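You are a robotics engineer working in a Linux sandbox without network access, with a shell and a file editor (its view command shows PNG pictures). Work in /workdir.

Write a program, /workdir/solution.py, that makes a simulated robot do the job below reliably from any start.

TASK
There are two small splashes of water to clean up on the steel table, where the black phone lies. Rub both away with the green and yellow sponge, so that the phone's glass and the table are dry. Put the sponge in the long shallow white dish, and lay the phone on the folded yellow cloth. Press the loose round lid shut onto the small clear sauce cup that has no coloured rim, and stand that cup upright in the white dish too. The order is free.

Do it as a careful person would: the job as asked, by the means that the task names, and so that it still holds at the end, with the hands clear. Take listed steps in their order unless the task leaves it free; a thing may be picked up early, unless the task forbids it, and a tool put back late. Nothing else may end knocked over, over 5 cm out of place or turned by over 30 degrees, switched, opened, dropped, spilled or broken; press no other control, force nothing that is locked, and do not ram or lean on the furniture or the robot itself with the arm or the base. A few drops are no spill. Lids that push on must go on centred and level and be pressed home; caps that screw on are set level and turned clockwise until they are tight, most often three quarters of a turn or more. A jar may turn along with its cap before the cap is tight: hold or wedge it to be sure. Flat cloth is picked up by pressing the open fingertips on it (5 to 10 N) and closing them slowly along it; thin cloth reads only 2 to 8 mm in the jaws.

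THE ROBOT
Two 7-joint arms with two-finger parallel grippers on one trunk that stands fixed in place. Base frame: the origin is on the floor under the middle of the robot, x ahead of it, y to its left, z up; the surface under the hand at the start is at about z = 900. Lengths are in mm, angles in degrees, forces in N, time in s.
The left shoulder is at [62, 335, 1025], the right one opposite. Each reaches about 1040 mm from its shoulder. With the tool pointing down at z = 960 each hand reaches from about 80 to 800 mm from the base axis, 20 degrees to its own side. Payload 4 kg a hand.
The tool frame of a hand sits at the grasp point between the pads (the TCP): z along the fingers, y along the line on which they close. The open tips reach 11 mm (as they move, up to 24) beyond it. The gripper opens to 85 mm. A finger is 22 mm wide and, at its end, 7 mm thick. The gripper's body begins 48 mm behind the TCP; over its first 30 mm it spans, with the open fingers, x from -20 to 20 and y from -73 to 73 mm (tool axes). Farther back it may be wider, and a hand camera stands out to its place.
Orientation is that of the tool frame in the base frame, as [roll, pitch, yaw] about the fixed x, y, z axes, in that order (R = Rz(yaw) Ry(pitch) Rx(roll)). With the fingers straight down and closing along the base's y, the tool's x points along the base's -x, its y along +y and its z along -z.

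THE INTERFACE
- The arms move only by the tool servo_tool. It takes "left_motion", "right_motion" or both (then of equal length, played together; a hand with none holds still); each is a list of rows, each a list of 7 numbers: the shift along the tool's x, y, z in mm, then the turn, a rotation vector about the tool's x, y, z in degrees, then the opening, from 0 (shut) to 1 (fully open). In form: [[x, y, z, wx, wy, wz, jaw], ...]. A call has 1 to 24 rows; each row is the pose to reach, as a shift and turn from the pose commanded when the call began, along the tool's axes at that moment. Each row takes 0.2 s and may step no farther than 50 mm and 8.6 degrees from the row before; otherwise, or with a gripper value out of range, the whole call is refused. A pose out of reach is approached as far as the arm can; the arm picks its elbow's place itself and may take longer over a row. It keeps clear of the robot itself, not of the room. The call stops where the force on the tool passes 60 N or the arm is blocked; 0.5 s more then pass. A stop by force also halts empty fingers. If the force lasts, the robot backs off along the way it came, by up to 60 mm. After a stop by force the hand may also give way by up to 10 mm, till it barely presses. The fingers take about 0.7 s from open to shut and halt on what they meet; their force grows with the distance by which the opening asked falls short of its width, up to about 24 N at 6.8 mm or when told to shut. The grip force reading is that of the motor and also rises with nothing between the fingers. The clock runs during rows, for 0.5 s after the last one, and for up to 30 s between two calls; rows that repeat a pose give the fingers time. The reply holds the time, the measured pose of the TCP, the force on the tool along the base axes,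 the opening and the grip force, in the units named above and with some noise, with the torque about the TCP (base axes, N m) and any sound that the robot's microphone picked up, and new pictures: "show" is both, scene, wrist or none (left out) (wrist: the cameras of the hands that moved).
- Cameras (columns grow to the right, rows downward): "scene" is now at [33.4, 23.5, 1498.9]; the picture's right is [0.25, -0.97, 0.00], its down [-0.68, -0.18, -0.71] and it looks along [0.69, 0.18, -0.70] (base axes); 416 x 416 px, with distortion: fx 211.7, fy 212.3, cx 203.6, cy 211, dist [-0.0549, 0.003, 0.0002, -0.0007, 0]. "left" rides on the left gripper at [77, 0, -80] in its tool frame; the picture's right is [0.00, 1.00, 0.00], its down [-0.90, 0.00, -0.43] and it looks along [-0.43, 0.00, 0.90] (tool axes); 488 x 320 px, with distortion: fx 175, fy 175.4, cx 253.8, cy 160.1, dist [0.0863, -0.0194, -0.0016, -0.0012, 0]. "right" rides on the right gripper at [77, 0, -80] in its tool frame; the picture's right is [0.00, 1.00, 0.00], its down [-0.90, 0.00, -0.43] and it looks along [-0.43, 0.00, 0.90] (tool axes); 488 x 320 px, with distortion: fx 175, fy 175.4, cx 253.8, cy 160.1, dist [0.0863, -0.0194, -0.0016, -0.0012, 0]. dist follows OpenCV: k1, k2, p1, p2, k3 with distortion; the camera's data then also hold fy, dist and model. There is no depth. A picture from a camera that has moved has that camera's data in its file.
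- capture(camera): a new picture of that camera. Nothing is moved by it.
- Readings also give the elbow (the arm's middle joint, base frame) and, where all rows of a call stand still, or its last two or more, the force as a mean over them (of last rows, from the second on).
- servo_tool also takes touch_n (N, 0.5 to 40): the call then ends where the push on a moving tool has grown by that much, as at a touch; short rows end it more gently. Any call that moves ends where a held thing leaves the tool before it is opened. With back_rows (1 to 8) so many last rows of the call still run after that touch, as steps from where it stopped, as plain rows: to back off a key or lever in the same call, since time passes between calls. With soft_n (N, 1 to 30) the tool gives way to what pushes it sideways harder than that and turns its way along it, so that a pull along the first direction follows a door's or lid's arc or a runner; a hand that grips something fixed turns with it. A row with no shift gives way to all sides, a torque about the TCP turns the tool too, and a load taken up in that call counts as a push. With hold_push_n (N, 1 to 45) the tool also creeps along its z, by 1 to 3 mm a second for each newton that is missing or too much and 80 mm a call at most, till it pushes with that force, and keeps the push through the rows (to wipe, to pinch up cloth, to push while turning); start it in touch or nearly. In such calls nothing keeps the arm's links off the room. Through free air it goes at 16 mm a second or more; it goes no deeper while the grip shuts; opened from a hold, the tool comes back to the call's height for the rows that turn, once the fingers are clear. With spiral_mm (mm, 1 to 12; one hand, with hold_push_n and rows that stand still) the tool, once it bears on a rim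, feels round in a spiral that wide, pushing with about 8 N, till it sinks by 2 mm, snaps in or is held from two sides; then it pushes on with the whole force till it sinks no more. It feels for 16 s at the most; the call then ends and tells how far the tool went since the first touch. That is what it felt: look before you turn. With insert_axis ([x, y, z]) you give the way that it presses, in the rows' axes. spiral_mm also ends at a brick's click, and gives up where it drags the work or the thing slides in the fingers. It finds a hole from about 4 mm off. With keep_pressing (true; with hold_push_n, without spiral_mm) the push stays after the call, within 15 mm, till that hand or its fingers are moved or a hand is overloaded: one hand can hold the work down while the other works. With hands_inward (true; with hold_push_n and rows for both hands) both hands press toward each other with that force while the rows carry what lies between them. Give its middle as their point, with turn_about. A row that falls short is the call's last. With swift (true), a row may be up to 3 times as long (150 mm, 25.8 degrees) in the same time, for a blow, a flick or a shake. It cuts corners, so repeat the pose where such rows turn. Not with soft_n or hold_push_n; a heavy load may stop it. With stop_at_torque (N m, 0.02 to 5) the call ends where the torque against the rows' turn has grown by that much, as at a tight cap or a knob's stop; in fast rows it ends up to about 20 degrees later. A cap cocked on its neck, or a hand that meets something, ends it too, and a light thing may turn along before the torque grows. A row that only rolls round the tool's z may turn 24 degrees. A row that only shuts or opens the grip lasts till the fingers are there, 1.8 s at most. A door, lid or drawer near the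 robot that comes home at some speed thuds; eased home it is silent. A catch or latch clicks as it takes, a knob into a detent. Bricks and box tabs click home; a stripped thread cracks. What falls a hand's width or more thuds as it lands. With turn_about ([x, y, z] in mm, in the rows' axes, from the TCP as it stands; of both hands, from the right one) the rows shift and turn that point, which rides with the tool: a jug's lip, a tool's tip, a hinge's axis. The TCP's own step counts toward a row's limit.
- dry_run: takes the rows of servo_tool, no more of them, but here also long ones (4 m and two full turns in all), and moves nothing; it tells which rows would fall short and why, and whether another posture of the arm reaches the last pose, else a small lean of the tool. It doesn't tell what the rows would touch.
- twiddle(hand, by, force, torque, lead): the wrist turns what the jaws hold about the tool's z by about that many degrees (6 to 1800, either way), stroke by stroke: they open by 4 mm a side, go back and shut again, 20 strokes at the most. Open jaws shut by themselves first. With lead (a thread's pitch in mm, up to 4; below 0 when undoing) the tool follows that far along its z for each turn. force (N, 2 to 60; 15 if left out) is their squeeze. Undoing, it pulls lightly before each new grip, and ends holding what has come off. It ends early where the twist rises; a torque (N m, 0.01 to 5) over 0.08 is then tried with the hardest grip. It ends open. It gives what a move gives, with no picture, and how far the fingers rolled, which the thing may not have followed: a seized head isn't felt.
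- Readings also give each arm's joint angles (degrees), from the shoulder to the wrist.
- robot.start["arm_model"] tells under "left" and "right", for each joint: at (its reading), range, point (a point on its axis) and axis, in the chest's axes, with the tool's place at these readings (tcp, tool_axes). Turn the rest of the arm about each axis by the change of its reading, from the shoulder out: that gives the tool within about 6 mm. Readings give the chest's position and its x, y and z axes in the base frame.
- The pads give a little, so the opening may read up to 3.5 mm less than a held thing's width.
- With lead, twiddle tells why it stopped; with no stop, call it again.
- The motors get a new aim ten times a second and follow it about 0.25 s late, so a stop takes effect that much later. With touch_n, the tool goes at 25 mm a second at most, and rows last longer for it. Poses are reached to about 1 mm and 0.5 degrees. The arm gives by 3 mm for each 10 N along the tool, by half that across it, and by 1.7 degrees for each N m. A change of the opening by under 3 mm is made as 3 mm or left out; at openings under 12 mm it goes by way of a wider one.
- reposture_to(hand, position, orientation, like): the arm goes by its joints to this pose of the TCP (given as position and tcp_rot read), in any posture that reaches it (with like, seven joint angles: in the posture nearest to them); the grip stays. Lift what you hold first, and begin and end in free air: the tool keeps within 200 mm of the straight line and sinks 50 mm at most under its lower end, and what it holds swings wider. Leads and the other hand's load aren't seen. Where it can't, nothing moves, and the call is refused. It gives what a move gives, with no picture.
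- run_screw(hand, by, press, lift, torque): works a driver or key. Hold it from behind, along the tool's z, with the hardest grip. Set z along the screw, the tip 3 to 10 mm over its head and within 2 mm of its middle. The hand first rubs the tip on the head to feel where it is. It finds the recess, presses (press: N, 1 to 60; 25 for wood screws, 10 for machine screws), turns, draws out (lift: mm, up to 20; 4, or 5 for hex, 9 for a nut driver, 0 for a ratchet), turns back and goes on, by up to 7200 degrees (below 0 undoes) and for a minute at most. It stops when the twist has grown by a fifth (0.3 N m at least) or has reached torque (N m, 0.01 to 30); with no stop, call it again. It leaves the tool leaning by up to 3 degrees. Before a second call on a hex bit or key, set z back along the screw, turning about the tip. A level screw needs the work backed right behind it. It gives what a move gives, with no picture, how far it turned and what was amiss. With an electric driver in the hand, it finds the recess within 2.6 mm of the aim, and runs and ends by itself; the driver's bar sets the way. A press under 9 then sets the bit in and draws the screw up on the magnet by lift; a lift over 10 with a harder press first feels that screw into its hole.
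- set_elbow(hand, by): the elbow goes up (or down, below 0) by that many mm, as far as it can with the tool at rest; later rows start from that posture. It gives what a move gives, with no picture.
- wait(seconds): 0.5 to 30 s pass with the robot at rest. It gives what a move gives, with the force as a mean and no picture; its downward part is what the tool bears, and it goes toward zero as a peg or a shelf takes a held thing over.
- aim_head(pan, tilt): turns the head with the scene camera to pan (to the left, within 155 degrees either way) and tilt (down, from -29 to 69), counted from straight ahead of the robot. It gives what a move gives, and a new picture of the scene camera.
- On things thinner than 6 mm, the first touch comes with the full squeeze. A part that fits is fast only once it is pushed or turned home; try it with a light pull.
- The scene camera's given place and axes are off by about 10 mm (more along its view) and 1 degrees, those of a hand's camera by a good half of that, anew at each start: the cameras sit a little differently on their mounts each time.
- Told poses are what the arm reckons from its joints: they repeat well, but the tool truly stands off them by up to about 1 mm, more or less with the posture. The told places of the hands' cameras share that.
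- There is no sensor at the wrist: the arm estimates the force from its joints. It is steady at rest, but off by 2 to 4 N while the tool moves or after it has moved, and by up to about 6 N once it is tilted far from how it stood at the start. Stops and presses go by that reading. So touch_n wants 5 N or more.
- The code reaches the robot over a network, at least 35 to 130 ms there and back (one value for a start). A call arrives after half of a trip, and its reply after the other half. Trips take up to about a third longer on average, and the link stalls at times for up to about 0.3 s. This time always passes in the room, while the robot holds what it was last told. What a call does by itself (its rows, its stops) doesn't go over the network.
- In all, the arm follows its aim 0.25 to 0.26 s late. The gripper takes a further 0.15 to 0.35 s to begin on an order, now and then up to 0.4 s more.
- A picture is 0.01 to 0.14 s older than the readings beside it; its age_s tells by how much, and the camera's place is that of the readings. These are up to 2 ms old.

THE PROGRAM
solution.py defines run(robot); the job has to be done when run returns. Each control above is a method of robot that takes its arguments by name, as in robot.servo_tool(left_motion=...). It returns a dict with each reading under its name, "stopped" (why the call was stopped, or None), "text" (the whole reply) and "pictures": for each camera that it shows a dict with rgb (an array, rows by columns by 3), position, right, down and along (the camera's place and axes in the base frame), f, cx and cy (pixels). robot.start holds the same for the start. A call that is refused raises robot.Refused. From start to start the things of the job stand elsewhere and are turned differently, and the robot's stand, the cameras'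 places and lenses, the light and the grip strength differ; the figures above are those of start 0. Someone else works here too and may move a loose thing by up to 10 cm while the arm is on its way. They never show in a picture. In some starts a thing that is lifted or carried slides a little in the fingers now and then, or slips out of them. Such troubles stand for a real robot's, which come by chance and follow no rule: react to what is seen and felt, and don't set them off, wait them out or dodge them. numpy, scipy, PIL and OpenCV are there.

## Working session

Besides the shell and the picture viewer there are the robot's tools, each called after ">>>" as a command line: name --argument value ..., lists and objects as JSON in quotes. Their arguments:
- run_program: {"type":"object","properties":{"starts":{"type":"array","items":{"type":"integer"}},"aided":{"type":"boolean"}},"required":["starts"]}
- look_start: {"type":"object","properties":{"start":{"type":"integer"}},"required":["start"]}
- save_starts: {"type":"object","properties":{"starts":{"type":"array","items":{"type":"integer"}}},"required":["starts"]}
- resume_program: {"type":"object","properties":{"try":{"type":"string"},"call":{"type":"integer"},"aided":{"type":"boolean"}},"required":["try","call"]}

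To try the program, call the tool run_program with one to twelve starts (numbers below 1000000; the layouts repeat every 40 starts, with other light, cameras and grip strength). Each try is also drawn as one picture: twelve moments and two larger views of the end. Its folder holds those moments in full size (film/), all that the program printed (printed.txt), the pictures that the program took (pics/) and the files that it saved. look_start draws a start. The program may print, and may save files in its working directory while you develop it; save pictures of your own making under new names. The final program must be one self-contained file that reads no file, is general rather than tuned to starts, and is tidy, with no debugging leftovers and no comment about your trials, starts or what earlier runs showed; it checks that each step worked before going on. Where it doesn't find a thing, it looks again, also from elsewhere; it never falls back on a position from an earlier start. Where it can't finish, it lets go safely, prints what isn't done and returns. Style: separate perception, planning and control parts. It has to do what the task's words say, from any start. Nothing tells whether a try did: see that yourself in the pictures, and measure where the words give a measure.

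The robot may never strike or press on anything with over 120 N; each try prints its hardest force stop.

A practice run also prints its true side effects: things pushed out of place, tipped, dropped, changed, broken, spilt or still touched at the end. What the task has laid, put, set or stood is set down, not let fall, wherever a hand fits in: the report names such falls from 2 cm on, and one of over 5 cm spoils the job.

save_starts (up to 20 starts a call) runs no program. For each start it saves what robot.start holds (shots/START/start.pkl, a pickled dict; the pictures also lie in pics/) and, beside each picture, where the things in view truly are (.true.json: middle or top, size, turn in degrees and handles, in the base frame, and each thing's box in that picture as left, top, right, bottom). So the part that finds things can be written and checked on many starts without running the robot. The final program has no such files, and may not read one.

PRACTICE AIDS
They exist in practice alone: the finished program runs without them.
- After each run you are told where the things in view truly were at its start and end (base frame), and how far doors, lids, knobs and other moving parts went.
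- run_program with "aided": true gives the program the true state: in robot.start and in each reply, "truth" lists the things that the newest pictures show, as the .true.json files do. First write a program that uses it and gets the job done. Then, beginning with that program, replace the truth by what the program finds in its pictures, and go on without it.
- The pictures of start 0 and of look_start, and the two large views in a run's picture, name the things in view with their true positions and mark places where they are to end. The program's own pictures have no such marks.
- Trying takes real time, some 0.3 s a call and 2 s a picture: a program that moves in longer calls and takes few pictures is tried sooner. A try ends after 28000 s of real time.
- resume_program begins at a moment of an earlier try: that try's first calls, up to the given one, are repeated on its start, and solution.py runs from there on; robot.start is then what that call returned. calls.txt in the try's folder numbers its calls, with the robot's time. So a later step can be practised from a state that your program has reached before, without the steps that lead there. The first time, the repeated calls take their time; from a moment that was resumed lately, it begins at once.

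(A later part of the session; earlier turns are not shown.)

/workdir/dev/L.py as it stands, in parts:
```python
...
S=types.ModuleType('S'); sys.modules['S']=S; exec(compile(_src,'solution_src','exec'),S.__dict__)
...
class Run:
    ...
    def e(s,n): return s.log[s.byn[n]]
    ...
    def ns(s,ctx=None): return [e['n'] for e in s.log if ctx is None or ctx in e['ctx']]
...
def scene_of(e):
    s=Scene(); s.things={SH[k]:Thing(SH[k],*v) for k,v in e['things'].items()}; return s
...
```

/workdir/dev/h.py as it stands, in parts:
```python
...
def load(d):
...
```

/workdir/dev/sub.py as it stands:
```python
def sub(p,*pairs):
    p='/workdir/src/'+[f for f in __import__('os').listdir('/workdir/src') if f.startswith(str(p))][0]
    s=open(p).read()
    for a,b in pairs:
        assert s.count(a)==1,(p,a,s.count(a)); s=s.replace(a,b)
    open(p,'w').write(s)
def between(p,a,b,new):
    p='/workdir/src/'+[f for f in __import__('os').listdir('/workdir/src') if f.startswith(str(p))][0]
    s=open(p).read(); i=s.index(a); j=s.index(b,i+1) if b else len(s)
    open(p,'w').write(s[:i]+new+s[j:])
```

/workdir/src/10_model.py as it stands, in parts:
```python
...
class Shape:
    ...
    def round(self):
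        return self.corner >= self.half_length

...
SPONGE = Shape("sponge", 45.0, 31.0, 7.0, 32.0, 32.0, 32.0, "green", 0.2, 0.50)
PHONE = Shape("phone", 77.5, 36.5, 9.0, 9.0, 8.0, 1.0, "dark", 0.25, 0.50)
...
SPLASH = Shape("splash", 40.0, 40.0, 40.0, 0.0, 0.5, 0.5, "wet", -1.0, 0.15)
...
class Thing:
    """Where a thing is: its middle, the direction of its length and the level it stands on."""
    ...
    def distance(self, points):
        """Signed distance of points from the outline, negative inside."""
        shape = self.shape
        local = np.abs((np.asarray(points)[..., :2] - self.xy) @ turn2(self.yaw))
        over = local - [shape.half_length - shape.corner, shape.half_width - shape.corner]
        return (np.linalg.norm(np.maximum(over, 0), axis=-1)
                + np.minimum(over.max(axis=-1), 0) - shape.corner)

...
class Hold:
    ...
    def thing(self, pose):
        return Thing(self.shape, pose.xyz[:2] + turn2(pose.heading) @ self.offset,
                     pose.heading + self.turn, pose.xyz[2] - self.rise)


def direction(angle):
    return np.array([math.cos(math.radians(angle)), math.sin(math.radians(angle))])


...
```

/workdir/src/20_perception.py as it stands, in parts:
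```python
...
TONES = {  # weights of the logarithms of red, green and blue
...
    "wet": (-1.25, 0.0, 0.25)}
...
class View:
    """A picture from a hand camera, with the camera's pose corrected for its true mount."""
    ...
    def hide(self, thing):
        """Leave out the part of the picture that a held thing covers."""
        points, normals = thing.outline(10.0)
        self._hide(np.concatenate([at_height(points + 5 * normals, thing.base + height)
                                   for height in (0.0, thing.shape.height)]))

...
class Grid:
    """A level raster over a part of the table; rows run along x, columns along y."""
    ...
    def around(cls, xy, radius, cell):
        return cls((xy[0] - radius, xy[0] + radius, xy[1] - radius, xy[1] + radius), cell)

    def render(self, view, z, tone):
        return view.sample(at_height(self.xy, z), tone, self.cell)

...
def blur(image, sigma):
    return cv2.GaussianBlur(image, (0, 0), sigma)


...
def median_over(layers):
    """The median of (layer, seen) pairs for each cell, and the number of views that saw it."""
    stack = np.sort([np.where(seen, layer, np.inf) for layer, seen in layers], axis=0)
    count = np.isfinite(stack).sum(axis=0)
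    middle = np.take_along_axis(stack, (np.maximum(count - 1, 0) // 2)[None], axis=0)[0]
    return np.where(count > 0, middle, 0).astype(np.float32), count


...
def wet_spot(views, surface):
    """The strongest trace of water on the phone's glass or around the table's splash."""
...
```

View /tmp/s.png

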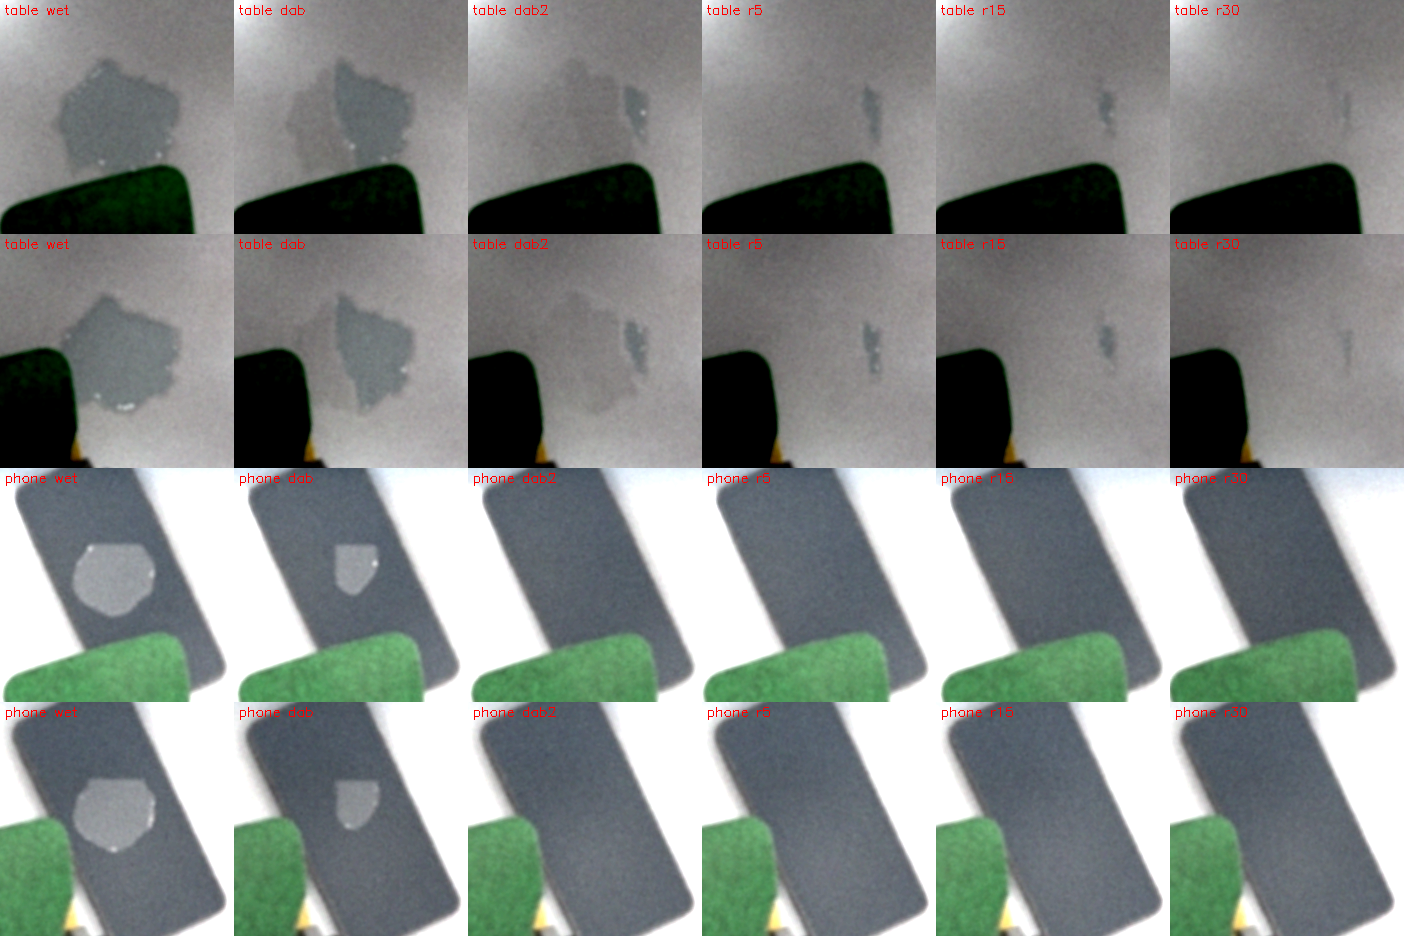

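```bash
cd /workdir; cat > /tmp/e.py <<'EOF'
import sys; sys.path.insert(0,'/workdir/dev')
from sub import *
between(20,'def wet_spot(','class Scene:','''def wetness(views, surface, solids):
    """How clearly a patch of water shows in all views of the phone or the splash; over 1 is wet.

    Water is lighter than the phone's glass, and darker and greener than the steel.
    """
    tone, contrast, margin = ("light", 0.06, -8) if surface.shape is PHONE else ("wet", 0.012, 25)
    grid = Grid.around(surface.xy, surface.shape.radius + 45, 1.5)
    bare = np.min([thing.distance(grid.xy) for thing in solids] + [np.full(grid.xy.shape[:2], 99)], axis=0) > 20
    inside = surface.distance(grid.xy) < margin
    layers = []
    for view in views:
        level, seen = grid.render(view, surface.base + surface.shape.height, tone)
        valid = np.float32(seen & (inside if surface.shape is PHONE else bare))
        fine, broad = (blur(level * valid, sigma) / (blur(valid, sigma) + 1e-6) for sigma in (1.5, 4.0))
        layers.append((fine - broad, valid > 0))
    patch, count = median_over(layers)
    return float(patch[inside & (count > 1)].max(initial=0.0)) / contrast


''')
EOF
python /tmp/e.py; cat > /tmp/a.py <<'EOF'
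import sys; sys.path.insert(0,'/workdir/dev')
from L import *
W=pickle.load(open('runs/017_start2/w.pkl','rb')); C=[]
for i in range(0,36,3):
    vs=[]
    for tag,p,xyz,tool,op in W[i:i+3]:
        v=View('right',p,xyz,tool,op,np.array([3.6,-6,-14.1,-.7,.4,0])); v.hide(Thing(SPONGE,xyz[:2]+9*direction(15),15,xyz[2]-38)); vs.append(v)
    C.append((tag,vs,Thing(SPLASH,np.array([565.,-152])) if i<18 else Thing(PHONE,np.array([800.,-194]),26.)))
for name in ('016_start0','016_start2','016_start11','016_start34'):
    r=Run(name); cs=r.ns('confirm_splash')[:3]; wp=r.ns('wetphone'); cd=r.ns('check_dry'); sc=scene_of(r.e(r.ns('shut_cup')[0]))
    C+=[('WET',[r.view(n) for n in cs],sc[SPLASH]),('WET',[r.view(n) for n in wp],sc[PHONE])]
    if cd: C+=[('DRY',[r.view(n) for n in cd[:3]],sc[SPLASH]),('DRY',[r.view(n) for n in cd[3:6]],scene_of(r.e(cd[5]+2 if cd[5]+2 in r.byn else r.ns('stow_phone')[6]))[PHONE])]
r=Run('013'); cd=r.ns('check_dry'); C+=[('DRY',[r.view(n) for n in cd[:3]],Thing(SPLASH,np.array([512.,-150]))),('DRY',[r.view(n) for n in cd[3:6]],Thing(PHONE,np.array([750.,-194]),26.))]
print('phone',[(t.split()[-1],round(wetness(v,s,[]),2)) for t,v,s in C if s.shape is PHONE])
for w in ((-1.25,0,.25),(-1,1,0),(-1.2,.5,.4),(-1.2,.7,.4),(-1.1,.4,.2)):
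    S.TONES['wet']=w; print(w,' '.join(f"{t.split()[-1]}:{wetness(v,s,[]):.2f}" for t,v,s in C if s.shape is SPLASH))
EOF
python /tmp/a.py
```

```text
phone [('wet', 1.66), ('dab', 2.17), ('dab2', 0.22), ('r5', 0.19), ('r15', 0.22), ('r30', 0.22), ('WET', 2.02), ('WET', 2.08), ('DRY', 0.58), ('WET', 2.61), ('WET', 2.24), ('DRY', 0.97), ('DRY', 1.05)]
(-1.25, 0, 0.25) wet:3.77 dab:3.81 dab2:3.95 r5:4.42 r15:4.62 r30:2.09 WET:3.41 WET:3.20 DRY:2.12 WET:3.63 WET:2.96 DRY:2.52 DRY:2.84
(-1, 1, 0) wet:0.70 dab:0.91 dab2:1.09 r5:1.03 r15:0.99 r30:0.54 WET:0.74 WET:0.74 DRY:0.34 WET:1.10 WET:0.85 DRY:0.40 DRY:0.26
(-1.2, 0.5, 0.4) wet:1.77 dab:1.90 dab2:2.16 r5:2.22 r15:2.29 r30:1.02 WET:1.58 WET:1.56 DRY:0.79 WET:1.95 WET:1.53 DRY:0.86 DRY:0.94
(-1.2, 0.7, 0.4) wet:1.22 dab:1.45 dab2:1.62 r5:1.60 r15:1.66 r30:0.73 WET:1.13 WET:1.11 DRY:0.42 WET:1.50 WET:1.20 DRY:0.48 DRY:0.40
(-1.1, 0.4, 0.2) wet:2.25 dab:2.33 dab2:2.54 r5:2.69 r15:2.75 r30:1.28 WET:2.00 WET:1.94 DRY:1.16 WET:2.32 WET:1.77 DRY:1.28 DRY:1.44
```

```bash
cd /workdir && ls && wc -l src/*.py && cat src/10_model.py
```

```text
dev
pics
runs
shots
solution.py
src
start0
  191 src/10_model.py
  479 src/20_perception.py
  291 src/30_planning.py
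   91 src/40_control.py
  426 src/50_task.py
 1478 total
"""Dry the phone and the table with the sponge, shut the sauce cup, and put everything away.

The file has five parts: the models of the hand and the things, perception, planning, control and
the job itself.  Lengths are in mm, angles in degrees, forces in N, all in the robot's base frame.
"""
import math
from dataclasses import dataclass, replace
from functools import lru_cache

import cv2
import numpy as np
from scipy import fft, ndimage
from scipy.optimize import least_squares
from scipy.spatial.transform import Rotation

# ======================================================================================
# Models
# ======================================================================================

TABLE = 900.0
WORK_AREA = (280.0, 980.0, -420.0, 680.0)  # x from, x to, y from, y to
SHOULDERS = {"left": np.array([62.0, 335.0, 1025.0]), "right": np.array([62.0, -335.0, 1025.0])}
WRIST_TO_TCP = 309.5
FULL_OPENING = 85.0
FINGER_WIDTH = 22.0
CAMERA_IN_TOOL = np.array([77.0, 0.0, -80.0])
CAMERA_LEAN = 25.5  # with this lean of the tool the hand camera looks straight down
UP = np.array([0.0, 0.0, 1.0])


class Trouble(Exception):
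    """A step did not go as planned."""


@dataclass(frozen=True)
class Shape:
    """A thing's outline from above (a rounded rectangle or a circle) and how it shows."""
    name: str
    half_length: float
    half_width: float
    corner: float
    height: float       # of the whole thing
    top: float          # height of the outline
    foot: float         # height of the outline where the side wall faces the camera
    tone: str           # the measure of colour in which the inside exceeds the outside
    contrast: float     # by how much it exceeds the picture's median at least
    least_score: float
    flare: float = 0.0  # how far the outline on the camera's side lies outside the rest
    milky: bool = False  # lighter, darker or just paler than what lies behind it

    @property
    def round(self):
        return self.corner >= self.half_length

    @property
    def radius(self):
        return math.hypot(self.half_length - self.corner, self.half_width - self.corner) + self.corner

    @lru_cache(maxsize=None)
    def outline(self, spacing):
        """Points on the outline, and their outward normals."""
        flat = np.array([self.half_length, self.half_width]) - self.corner
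        points, normals = [], []
        for quarter in range(4):
            corner = flat * np.sign(direction(90 * quarter + 45))
            steps = max(2, round(self.corner * math.pi / 2 / spacing))
            for angle in 90 * (quarter + (np.arange(steps) + 0.5) / steps):
                normals.append(direction(angle))
                points.append(corner + self.corner * normals[-1])
            side = flat * np.sign(direction(90 * quarter + 135)) - corner
            steps = round(np.linalg.norm(side) / spacing)
            for part in (np.arange(steps) + 0.5) / max(steps, 1):
                normals.append(direction(90 * quarter + 90))
                points.append(corner + part * side + self.corner * normals[-1])
        return np.array(points), np.array(normals)


SPONGE = Shape("sponge", 45.0, 31.0, 7.0, 32.0, 32.0, 32.0, "green", 0.2, 0.50)
PHONE = Shape("phone", 77.5, 36.5, 9.0, 9.0, 8.0, 1.0, "dark", 0.25, 0.50)
DISH = Shape("dish", 130.5, 65.5, 10.0, 25.0, 24.5, 24.5, "warm", -1.0, 0.5)
CLOTH = Shape("cloth", 83.0, 83.0, 8.0, 20.0, 14.0, 14.0, "yellow", 0.7, 0.35)
LID = Shape("lid", 37.5, 37.5, 37.5, 9.5, 8.0, 1.0, "light", -1.0, 0.45, milky=True)
CUP = Shape("cup", 29.0, 29.0, 29.0, 39.0, 1.5, 38.5, "light", -1.0, 0.45, flare=5.5)
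SHUT_CUP = Shape("shut cup", 37.5, 37.5, 37.5, 42.5, 41.0, 34.0, "light", -1.0, 0.45, milky=True)
SPLASH = Shape("splash", 40.0, 40.0, 40.0, 0.0, 0.5, 0.5, "wet", -1.0, 0.15)
DISH_FLOOR = 4.0
DISH_WALL = 9.0
FLOORS = {DISH: DISH_FLOOR, CLOTH: CLOTH.height}  # the things that others are put on
LID_SEAT = 33.0     # height of the lid's lower edge on the shut cup


@dataclass(frozen=True)
class Thing:
    """Where a thing is: its middle, the direction of its length and the level it stands on."""
    shape: Shape
    xy: np.ndarray
    yaw: float = 0.0
    base: float = TABLE
    score: float = 1.0

    def distance(self, points):
        """Signed distance of points from the outline, negative inside."""
        shape = self.shape
        local = np.abs((np.asarray(points)[..., :2] - self.xy) @ turn2(self.yaw))
        over = local - [shape.half_length - shape.corner, shape.half_width - shape.corner]
        return (np.linalg.norm(np.maximum(over, 0), axis=-1)
                + np.minimum(over.max(axis=-1), 0) - shape.corner)

    def outline(self, spacing):
        points, normals = self.shape.outline(spacing)
        return self.xy + points @ turn2(self.yaw).T, normals @ turn2(self.yaw).T

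    def apart(self, other):
        """How far the outline has moved at most, from this place to another of the same thing."""
        turn = 0.0 if self.shape.round else math.radians(abs(wrap(self.yaw - other.yaw, 180)))
        return np.linalg.norm(self.xy - other.xy) + turn * self.shape.half_width


@dataclass(frozen=True)
class Pose:
    """A pose of a hand.  The camera's side faces `heading`, and the fingers lean that way too."""
    xyz: np.ndarray
    heading: float
    lean: float

    @property
    def axes(self):
        ahead, tilt = at_height(direction(self.heading), 0.0), math.radians(self.lean)
        x = ahead * math.cos(tilt) + UP * math.sin(tilt)
        z = ahead * math.sin(tilt) - UP * math.cos(tilt)
        return np.array([x, np.cross(z, x), z]).T

    def shifted(self, shift):
        return replace(self, xyz=self.xyz + shift)

    def backed(self, distance):
        return self.shifted(-distance * self.axes[:, 2])

    def toward(self, other, part):
        return Pose(self.xyz + part * (other.xyz - self.xyz),
                    self.heading + part * (other.heading - self.heading),
                    self.lean + part * (other.lean - self.lean))


@dataclass(frozen=True)
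class Hold:
    """How a thing sits in a hand that keeps its lean, so that the thing stays level."""
    shape: Shape
    hand: str
    lean: float
    offset: np.ndarray  # of the thing's middle from the TCP, along the heading and to its left
    rise: float         # of the TCP over the thing's base
    turn: float = 0.0   # of the thing's length from the heading

    def pose(self, thing):
        heading = thing.yaw - self.turn
        return Pose(at_height(thing.xy - turn2(heading) @ self.offset, thing.base + self.rise),
                    heading, self.lean)

    def thing(self, pose):
        return Thing(self.shape, pose.xyz[:2] + turn2(pose.heading) @ self.offset,
                     pose.heading + self.turn, pose.xyz[2] - self.rise)


def direction(angle):
    return np.array([math.cos(math.radians(angle)), math.sin(math.radians(angle))])


def bearing(vector):
    return math.degrees(math.atan2(vector[1], vector[0]))


def wrap(angle, period=360.0):
    return (angle + period / 2) % period - period / 2


def turn2(angle):
    return np.array([direction(angle), direction(angle + 90)]).T


def at_height(xy, z):
    xy = np.asarray(xy, float)
    return np.concatenate([xy, np.broadcast_to(z, xy.shape[:-1])[..., None]], axis=-1)


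def tip_reach(opening):
    """How far the fingertips reach beyond the TCP; they swing on links as they close."""
    link = 57.15
    return 24.2 - link + math.sqrt(link ** 2 - (opening / 2 - 5) ** 2)
```

```bash
cd /workdir && cat src/20_perception.py
```

```text
# ======================================================================================
# Perception
# ======================================================================================

TONES = {  # weights of the logarithms of red, green and blue
    "light": (0.25, 0.5, 0.25), "dark": (-0.25, -0.5, -0.25), "warm": (3.05, 0.1, -2.95),
    "pale": (-2.0, 0.0, 2.0), "green": (-1.0, 1.0, 0.0), "yellow": (0.0, 1.0, -1.0),
    "wet": (-1.25, 0.0, 0.25)}
SEARCH = 135.0  # a thing is sought this far from its last place


class View:
    """A picture from a hand camera, with the camera's pose corrected for its true mount."""

    def __init__(self, hand, picture, tcp, tool, opening, mount):
        self.hand, self.tcp, self.tool, self.opening = hand, tcp, tool, opening
        self.colours = np.log(np.asarray(picture["rgb"], np.float32) + 10)
        self.told_origin = np.array(picture["position"], float)
        told = np.array([picture["right"], picture["down"], picture["along"]], float).T
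        self.told_axes = Rotation.from_matrix(told).as_matrix()
        self.focal = picture["f"], picture.get("fy", picture["f"])
        self.centre = picture["cx"], picture["cy"]
        self.dist = np.array(picture.get("dist", np.zeros(5)), float)
        self.set_mount(mount)
        self.colours -= np.median(self.colours[self.clear > 0], axis=0)

    def pose(self, mount):
        """The camera's origin and axes for a mount error (shift and turn, in its own axes)."""
        turn = Rotation.from_rotvec(np.radians(mount[3:])).as_matrix()
        return self.told_origin + self.told_axes @ mount[:3], self.told_axes @ turn

    def set_mount(self, mount):
        self.origin, self.axes = self.pose(mount)
        self.clear = np.ones(self.colours.shape[:2], np.uint8)
        tip, half = tip_reach(self.opening), self.opening / 2
        pad = [(12, half, tip), (-12, half, tip), (12, half + 10, tip),
               (12, half, tip - 38), (-12, half, tip - 38), (14, half + 20, tip - 38)]
        links = [(20, half - 8, tip - 38), (-20, half - 8, tip - 38), (20, half + 22, tip - 36),
                 (20, 78, -65), (20, 8, -70), (-20, 8, -70)]
        body = [(36, 0, -66), (36, 40, -66), (-20, 0, -66), (-20, 40, -66)]
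        for part in (pad, links, body):
            for side in (-1, 1):
                self._hide(self.tcp + (np.array(part, float) * [1, side, 1]) @ self.tool.T)

    def _hide(self, corners):
        hull = cv2.convexHull(np.stack(self.project(corners), -1).astype(np.int32))
        cv2.fillConvexPoly(self.clear, hull, 0)
        cv2.polylines(self.clear, [hull], True, 0, 9)

    def hide(self, thing):
        """Leave out the part of the picture that a held thing covers."""
        points, normals = thing.outline(10.0)
        self._hide(np.concatenate([at_height(points + 5 * normals, thing.base + height)
                                   for height in (0.0, thing.shape.height)]))

    def project(self, points):
        local = (points - self.origin) @ self.axes
        depth = np.maximum(local[..., 2], 1e-3)
        x, y = np.clip(local[..., 0] / depth, -9, 9), np.clip(local[..., 1] / depth, -9, 9)
        k1, k2, p1, p2, k3 = self.dist
        r2 = np.minimum(x * x + y * y, 3.2)
        radial = 1 + r2 * (k1 + r2 * (k2 + r2 * k3))
        u = x * radial + 2 * p1 * x * y + p2 * (r2 + 2 * x * x)
        v = y * radial + p1 * (r2 + 2 * y * y) + 2 * p2 * x * y
        return ((self.focal[0] * u + self.centre[0]).astype(np.float32),
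                (self.focal[1] * v + self.centre[1]).astype(np.float32))

    def share_seen(self, thing, pose):
        """How much of the thing's outline would be in clear view with the hand at another pose."""
        points = at_height(thing.outline(8.0)[0], thing.base + thing.shape.top)
        u, v = self.project(self.tcp + ((points - pose.xyz) @ pose.axes @ self.tool.T)[None])
        return cv2.remap(self.clear, u, v, cv2.INTER_NEAREST).mean()

    def pixel_size(self, z):
        return (self.origin[2] - z) / self.focal[0]

    def sample(self, points, tone, spacing=0.0):
        """A tone at a 2-D array of points, and which of the points are in clear view."""
        level = self.colours @ np.float32(TONES[tone])
        pixels = spacing / self.pixel_size(points[..., 2].mean())
        if pixels > 1.3:
            level = blur(level, 0.4 * pixels)
        u, v = self.project(points)
        return (cv2.remap(level, u, v, cv2.INTER_CUBIC, borderMode=cv2.BORDER_REPLICATE),
                cv2.remap(self.clear, u, v, cv2.INTER_NEAREST) > 0)


class Grid:
    """A level raster over a part of the table; rows run along x, columns along y."""

    def __init__(self, area, cell):
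        self.cell = cell
        xs, ys = np.arange(area[0], area[1], cell), np.arange(area[2], area[3], cell)
        self.xy = np.stack(np.meshgrid(xs, ys, indexing="ij"), -1)

    @classmethod
    def around(cls, xy, radius, cell):
        return cls((xy[0] - radius, xy[0] + radius, xy[1] - radius, xy[1] + radius), cell)

    def render(self, view, z, tone):
        return view.sample(at_height(self.xy, z), tone, self.cell)

    def value(self, layer, points):
        cells = np.round((np.asarray(points)[..., :2] - self.xy[0, 0]) / self.cell).astype(int)
        cells = np.clip(cells, 0, np.array(layer.shape) - 1)
        return layer[cells[..., 0], cells[..., 1]]


def blur(image, sigma):
    return cv2.GaussianBlur(image, (0, 0), sigma)


def slopes(image):
    return np.stack([cv2.Sobel(image, cv2.CV_32F, 0, 1), cv2.Sobel(image, cv2.CV_32F, 1, 0)], -1) / 8


def sharp_slopes(level):
    """The slope of a raster along x and y, without the steel's soft highlights."""
    fine = slopes(blur(level, 0.9))
    sharp = fine - 0.8 * slopes(blur(level, 3.0))
    agreement = np.sum(fine * sharp, axis=-1) / (np.sum(sharp * sharp, axis=-1) + 1e-9)
    return sharp * np.clip(agreement, 0, 1)[..., None]


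def unsigned(vectors):
    """Vectors with their angles doubled, which makes opposite directions alike."""
    x, y = vectors[..., 0], vectors[..., 1]
    return np.stack([x * x - y * y, 2 * x * y], -1) / (np.hypot(x, y)[..., None] + 1e-9)


def edge_field(views, grid, shape, base, others=()):
    """Inward directions of the edges that could be the shape's, and which cells were seen at all.

    The views are averaged, the steep ones counting most; reflections move between them and so
    fade.  The edges of the other things are left out.
    """
    field = np.zeros(grid.xy.shape, np.float32)
    weights, count = np.zeros((2,) + grid.xy.shape[:2], np.float32)
    for view in views:
        level, seen = grid.render(view, base + shape.top, shape.tone)
        slope = sharp_slopes(level)
        if shape.milky:
            slope = unsigned(slope) + unsigned(sharp_slopes(grid.render(view, base + shape.top, "pale")[0]))
        slope /= np.linalg.norm(slope, axis=-1, keepdims=True) + 0.008
        coloured = cv2.dilate(level, np.ones((5, 5), np.uint8)) > shape.contrast
        slant = np.linalg.norm(grid.xy - view.origin[:2], axis=-1) / (view.origin[2] - base)
        weight = seen / (0.15 + slant ** 2) ** 2
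        field += slope * (weight * coloured)[..., None]
        weights += weight
        count += seen
    for other in others:
        field[other.distance(grid.xy) < 8] = 0
    trust = np.minimum(count / min(3, (len(views) + 1) // 2), 1)
    return field * (trust / (weights + 1e-6))[..., None], np.minimum(count, 1)


def match_outline(views, shape, grid, yaws, base, doubt, others=()):
    """The place on the grid where the views bear out the shape's outline best, less a doubt."""
    field, seen = edge_field(views, grid, shape, base, others)
    size = [fft.next_fast_len(side + math.ceil(shape.radius / grid.cell) + 1, True) for side in seen.shape]
    spectra = fft.rfft2(np.float32([field[..., 0], field[..., 1], seen]), size)
    best = None
    for yaw in yaws:
        points, normals = Thing(shape, np.zeros(2), yaw).outline(grid.cell / 2)
        inward = unsigned(normals) if shape.milky else -normals
        kernels = np.zeros([3] + size, np.float32)
        for kernel, weights in zip(kernels, (*inward.T, 1.0)):
            np.add.at(kernel, tuple(-np.round(points / grid.cell).astype(int).T), weights / len(points))
        along_x, along_y, share_seen = spectra * fft.rfft2(kernels)
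        support, share_seen = fft.irfft2([along_x + along_y, share_seen], size)[:, :len(seen), :len(seen.T)]
        scores = support / np.maximum(share_seen, 0.6) - doubt
        peak = np.unravel_index(scores.argmax(), scores.shape)
        if best is None or scores[peak] > best.score:
            best = Thing(shape, grid.xy[peak], float(yaw), base, float(scores[peak]))
    return best


def match_near(views, thing, reach, cell, turn=0.0):
    """The best match within `reach` of where the thing is believed to be."""
    shape = thing.shape
    grid = Grid.around(thing.xy, shape.radius + reach + 6 * cell, cell)
    steps = 0 if shape.round else math.ceil(turn * shape.half_length / (90 * cell))
    yaws = thing.yaw + turn * np.arange(-steps, steps + 1) / max(steps, 1)
    too_far = np.linalg.norm(grid.xy - thing.xy, axis=-1) > reach
    return match_outline(views, shape, grid, yaws, thing.base, 2.0 * too_far)


def trace_outline(view, thing, reach):
    """Edge points near the thing's outline: their rays in camera axes, heights and flares."""
    shape = thing.shape
    points, normals = thing.outline(2.5)
    slant = np.sum((view.origin[:2] - points) * normals, axis=1) / (view.origin[2] - thing.base)
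    facing = slant > shape.flare / shape.height
    heights, flares = thing.base + np.where(facing, shape.foot, shape.top), facing * shape.flare
    points = points + normals * flares[:, None]
    step, margin = view.pixel_size(thing.base + shape.top) / 4, 8
    count = math.ceil(reach / step) + margin
    offsets = step * np.arange(-count, count + 1)
    lines = points[:, None] + normals[:, None] * offsets[:, None]

    def fall_of(tone):
        level, seen = view.sample(at_height(lines, heights[:, None]), tone)
        return -4 * np.gradient(cv2.GaussianBlur(level, (0, 0), 2.5, sigmaY=0.7), axis=1), seen

    fall, seen = fall_of(shape.tone)
    if shape.milky:
        fall = np.hypot(fall, fall_of("pale")[0])
    peak = fall[:, margin:-margin].argmax(axis=1) + margin
    before, top, after = (fall[np.arange(len(points)), peak + k] for k in (-1, 0, 1))
    good = seen.all(axis=1) & (top > 0.012) & (top >= before) & (top >= after)
    offset = offsets[peak] + step * 0.5 * (after - before) / np.maximum(2 * top - before - after, 1e-9)
    edge = at_height(points + normals * offset[:, None], heights)[good]
    return (edge - view.origin) @ view.axes, heights[good], flares[good]


def moved(thing, change):
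    return replace(thing, xy=thing.xy + change[:2], yaw=thing.yaw + change[2])


def edge_misfit(thing, change, origin, axes, edge):
    """How far traced edge points lie outside the outline, once that is shifted, turned and grown."""
    rays, heights, flares = edge
    rays = rays @ axes.T
    points = origin[:2] + rays[:, :2] * ((heights - origin[2]) / rays[:, 2])[:, None]
    return moved(thing, change).distance(points) - flares - change[3]


def refine(views, thing):
    """Fit the thing's place to its edges, to a fraction of a pixel."""
    for reach in (4.0, 2.5):
        edges = [(view.origin, view.axes, trace_outline(view, thing, reach)) for view in views]

        def misfit(change):
            return np.concatenate([edge_misfit(thing, change, *edge) for edge in edges]
                                  + [change / [5, 5, 5, 0.5]])

        thing = moved(thing, least_squares(misfit, np.zeros(4), loss="cauchy", f_scale=0.5).x)
    return thing


def calibrate(views, things):
    """The mount errors of the hand cameras, from how the things' outlines shift between views."""
    hands = sorted({view.hand for view in views})
    edges = []
    for view in views:
        for index, thing in enumerate(things):
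            local = match_near([view], thing, 25.0, 2.5, turn=4.0)
            if local.score > thing.shape.least_score:
                edges.append((view, index, trace_outline(view, refine([view], local), 2.5)))

    def unpack(values):
        mounts = dict(zip(hands, values[:6 * len(hands)].reshape(-1, 6)))
        return mounts, values[6 * len(hands):].reshape(-1, 4)

    def misfit(values):
        mounts, changes = unpack(values)
        poses = {view: view.pose(mounts[view.hand]) for view in views}
        parts = [edge_misfit(things[index], changes[index], *poses[view], edge)
                 for view, index, edge in edges]
        parts += [mount / [5, 5, 8, 0.6, 0.6, 0.6] for mount in mounts.values()]
        return np.concatenate(parts + [(changes / [30, 30, 10, 0.5]).ravel()])

    values = np.zeros(6 * len(hands) + 4 * len(things))
    for scale in (4.0, 0.7):
        values = least_squares(misfit, values, loss="cauchy", f_scale=scale, max_nfev=15).x
    return unpack(values)[0]


def median_over(layers):
    """The median of (layer, seen) pairs for each cell, and the number of views that saw it."""
    stack = np.sort([np.where(seen, layer, np.inf) for layer, seen in layers], axis=0)
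    count = np.isfinite(stack).sum(axis=0)
    middle = np.take_along_axis(stack, (np.maximum(count - 1, 0) // 2)[None], axis=0)[0]
    return np.where(count > 0, middle, 0).astype(np.float32), count


class TableMap:
    """Where the table is free: the smooth steel that the things stand on, up to any clutter."""

    def __init__(self, views, things):
        self.grid = grid = Grid(WORK_AREA, 2.5)
        renders = [grid.render(view, TABLE, "light") for view in views]
        roughness, count = median_over([(np.linalg.norm(sharp_slopes(level), axis=-1), seen)
                                        for level, seen in renders])
        roughness = blur(roughness, 1.5)
        gap = np.min([thing.distance(grid.xy) for thing in things], axis=0)
        beside = (gap > 25) & (gap < 50)
        smooth = (count > 1) & (roughness < 2.5 * np.percentile(roughness[beside], 40))
        labels, _ = ndimage.label(ndimage.binary_opening(smooth, iterations=4))
        self.free = labels == np.bincount(labels[beside & (labels > 0)]).argmax()
        first_rows = self.free.argmax(axis=0)[self.free.any(axis=0)]
        self.front = grid.xy[0, 0, 0] + grid.cell * np.percentile(first_rows, 25)
        self.add(things)
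        ring = np.float32(abs(np.linalg.norm(Grid.around((0, 0), 71, grid.cell).xy, axis=-1) - 60) < 10)
        self._openness = cv2.filter2D(np.float32(self.free), -1, ring / ring.sum(),
                                      borderType=cv2.BORDER_CONSTANT)

    def _depth(self, mask):
        return ndimage.distance_transform_edt(mask) * self.grid.cell

    def add(self, things):
        """Count the places of these things as table."""
        on_table = self.grid.xy[..., 0] > self.front
        for thing in things:
            self.free |= thing.distance(self.grid.xy) < 35
        self.free &= on_table
        self._room, self._clutter = self._depth(self.free), self._depth(self.free | ~on_table)

    def openness(self, points):
        """The share of table in the surroundings of a small thing that would stand at these points."""
        return self.grid.value(self._openness, points)

    def room(self, points):
        """Distance of points from clutter and from the table's edge."""
        return self.grid.value(self._room, points)

    def clutter(self, points):
        return self.grid.value(self._clutter, points)


def find_splash(views, things, table, near=None):
    """The water on the table: a blob with a sharp edge all round, darker and bluer than steel."""
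    grid = Grid(WORK_AREA, 2.5) if near is None else Grid.around(near, 100.0, 2.5)
    field, _ = edge_field(views, grid, SPLASH, TABLE, things)
    inner, far = round(14 / grid.cell), round(48 / grid.cell)
    rays = []
    for angle in np.arange(0, 360, 15):
        ray = np.zeros((2 * far + 1, 2 * far + 1), np.uint8)
        ray[tuple(np.round(far + np.outer(direction(angle), np.arange(inner, far, 0.5))).astype(int))] = 1
        rays.append(cv2.dilate(field @ np.float32(-direction(angle)), ray, borderValue=0))
    scores = blur(np.sort(rays, axis=0)[2:14].mean(axis=0), 2.0)
    blueness, _ = median_over([grid.render(view, TABLE, "green") for view in views])
    scores *= np.clip((blur(blueness, 5.0) - blur(blueness, 16.0)) / 0.01, 0, 1)
    scores *= np.clip((table.openness(grid.xy) - 0.55) / 0.25, 0, 1)
    peak = np.unravel_index(scores.argmax(), scores.shape)
    return Thing(SPLASH, grid.xy[peak], score=float(scores[peak]))


def wetness(views, surface, solids):
    """How clearly a patch of water shows in all views of the phone or the splash; over 1 is wet.

    Water is lighter than the phone's glass, and darker and greener than the steel.
    """
    tone, contrast, margin = ("light", 0.06, -8) if surface.shape is PHONE else ("wet", 0.012, 25)
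    grid = Grid.around(surface.xy, surface.shape.radius + 45, 1.5)
    bare = np.min([thing.distance(grid.xy) for thing in solids] + [np.full(grid.xy.shape[:2], 99)], axis=0) > 20
    inside = surface.distance(grid.xy) < margin
    layers = []
    for view in views:
        level, seen = grid.render(view, surface.base + surface.shape.height, tone)
        valid = np.float32(seen & (inside if surface.shape is PHONE else bare))
        fine, broad = (blur(level * valid, sigma) / (blur(valid, sigma) + 1e-6) for sigma in (1.5, 4.0))
        layers.append((fine - broad, valid > 0))
    patch, count = median_over(layers)
    return float(patch[inside & (count > 1)].max(initial=0.0)) / contrast


class Scene:
    """What is known of the table and the things on it, kept up to date from the pictures."""

    def __init__(self):
        self.things = {}
        self.mounts = {hand: np.zeros(6) for hand in SHOULDERS}
        self.table = None

    def __getitem__(self, shape):
        if shape not in self.things:
            raise Trouble(f"the {shape.name} was not found")
        return self.things[shape]

    def solids(self, *but):
        return [thing for shape, thing in self.things.items() if shape.height and shape not in but]

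    def holders(self, shape):
        return [self[holder] for holder in FLOORS if holder in self.things and shape not in FLOORS]

    def support(self, shape, xy):
        """The dish or the cloth, if a thing of this shape would stand on one of them there."""
        return next((holder.shape for holder in self.holders(shape) if holder.distance(xy) < -20), None)

    def level(self, shape, xy):
        return TABLE + FLOORS.get(self.support(shape, xy), 0.0)

    def rests_on(self, shape, holder):
        """Whether a thing lies wholly in the dish, or well on the cloth."""
        if shape not in self.things or holder not in self.things:
            return False
        return self[holder].distance(self[shape].outline(8.0)[0]).max() < {DISH: -3.0, CLOTH: 25.0}[holder]

    def match(self, views, shape, near=None, refuted=()):
        """The best match of a shape at any turn, around a place or anywhere on the table."""
        cell = max(2.0 if near is not None else 2.5, shape.half_width / 12)
        grid = Grid(WORK_AREA, cell) if near is None else Grid.around(near, shape.radius + SEARCH, cell)
        doubt = np.zeros(grid.xy.shape[:2])
        if near is not None:
            away = np.linalg.norm(grid.xy - near, axis=-1)
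            doubt += 0.1 * away / SEARCH + (away > SEARCH)
        if self.table is not None and shape.round:
            doubt += self.table.openness(grid.xy) < 0.5
        others = [] if shape in FLOORS else self.solids(shape, *FLOORS)
        for other in others + list(refuted):
            doubt += other.distance(grid.xy) < 0.5 * shape.half_width
        levels = np.full(doubt.shape, TABLE)
        for holder in self.holders(shape):
            levels[holder.distance(grid.xy) < -20] += FLOORS[holder.shape]
        yaws = [0.0] if shape.round else np.arange(0, 180, 90 * cell / shape.half_length)
        matches = [match_outline(views, shape, grid, yaws, level, doubt + (levels != level), others)
                   for level in np.unique(levels[doubt <= doubt.min() + 0.5])]
        return refine(views, max(matches, key=lambda thing: thing.score))

    def update(self, views, shape):
        """Find a thing again in close views, around its last place; whether it was found."""
        thing = self.match(views, shape, self[shape].xy)
        if thing.score > shape.least_score:
            self.things[shape] = thing
        return thing.score > shape.least_score

    def has_moved(self, views, shape):
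        """Whether a thing, which may well be hidden, clearly shows away from its last place."""
        thing = self.match(views, shape, self[shape].xy)
        return thing.score > shape.least_score + 0.2 and thing.apart(self[shape]) > 0.25 * shape.half_width

    def survey(self, views, shapes):
        """Find the likeliest places of things in views of the whole table."""
        for shape in shapes:
            self.things.pop(shape, None)
        for shape in shapes:
            self.things[shape] = self.match(views, shape)

    def first_survey(self, views):
        """Find everything, and with the things as marks, the cameras' true mounts."""
        self.table, self.things = None, {}
        for shapes in ((CLOTH, SPONGE, PHONE, DISH), (LID, CUP)):
            self.survey(views, shapes)
            self.mounts.update(calibrate(views, self.solids(CLOTH, CUP)))
            for view in views:
                view.set_mount(self.mounts[view.hand])
            for shape, thing in self.things.items():
                self.things[shape] = refine(views, match_near(views, thing, 20.0, 2.5, turn=4.0))
            self.table = self.table or TableMap(views, self.solids())
        self.table.add(self.solids())

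    def later_survey(self, views):
        """Find everything anew; the lid may by now be on the cup."""
        self.things = {SPLASH: self[SPLASH]}
        self.survey(views, (CLOTH, DISH, SPONGE, PHONE))
        shut_cup = self.match(views, SHUT_CUP)
        self.survey(views, (LID, CUP))
        if shut_cup.score > self[LID].score:
            del self.things[LID], self.things[CUP]
            self.things[SHUT_CUP] = shut_cup


def match_squeezed(view, sponge):
    """The place of the held sponge from its green face, which the fingers dent and bend down."""
    grid = Grid.around(sponge.xy, SPONGE.radius + 25, 1.5)
    level, _ = grid.render(view, sponge.base + SPONGE.top - 6, SPONGE.tone)
    points = grid.xy[blur(level, 1.5) > 0.18]
    size = len(points) * grid.cell ** 2 / (0.87 * 4 * SPONGE.half_length * SPONGE.half_width)
    if size < 0.5:
        return replace(sponge, score=0.0)
    length = np.linalg.eigh(np.cov(points.T))[1][:, 1]
    return replace(sponge, xy=points.mean(axis=0), score=1 - 2 * abs(size - 1),
                   yaw=sponge.yaw + wrap(bearing(length) - sponge.yaw, 180))


def see_hold(view, hold, pose):
    """How a thing really sits in the hand, or None if it is not there."""
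    if hold.shape is SPONGE:
        thing = match_squeezed(view, hold.thing(pose))
    else:
        thing = refine([view], match_near([view], hold.thing(pose), 25.0, 1.5, turn=12.0))
    if thing.score < thing.shape.least_score:
        return None
    view.hide(thing)
    return replace(hold, offset=(thing.xy - pose.xyz[:2]) @ turn2(pose.heading),
                   turn=0.0 if hold.shape.round else thing.yaw - pose.heading)
```

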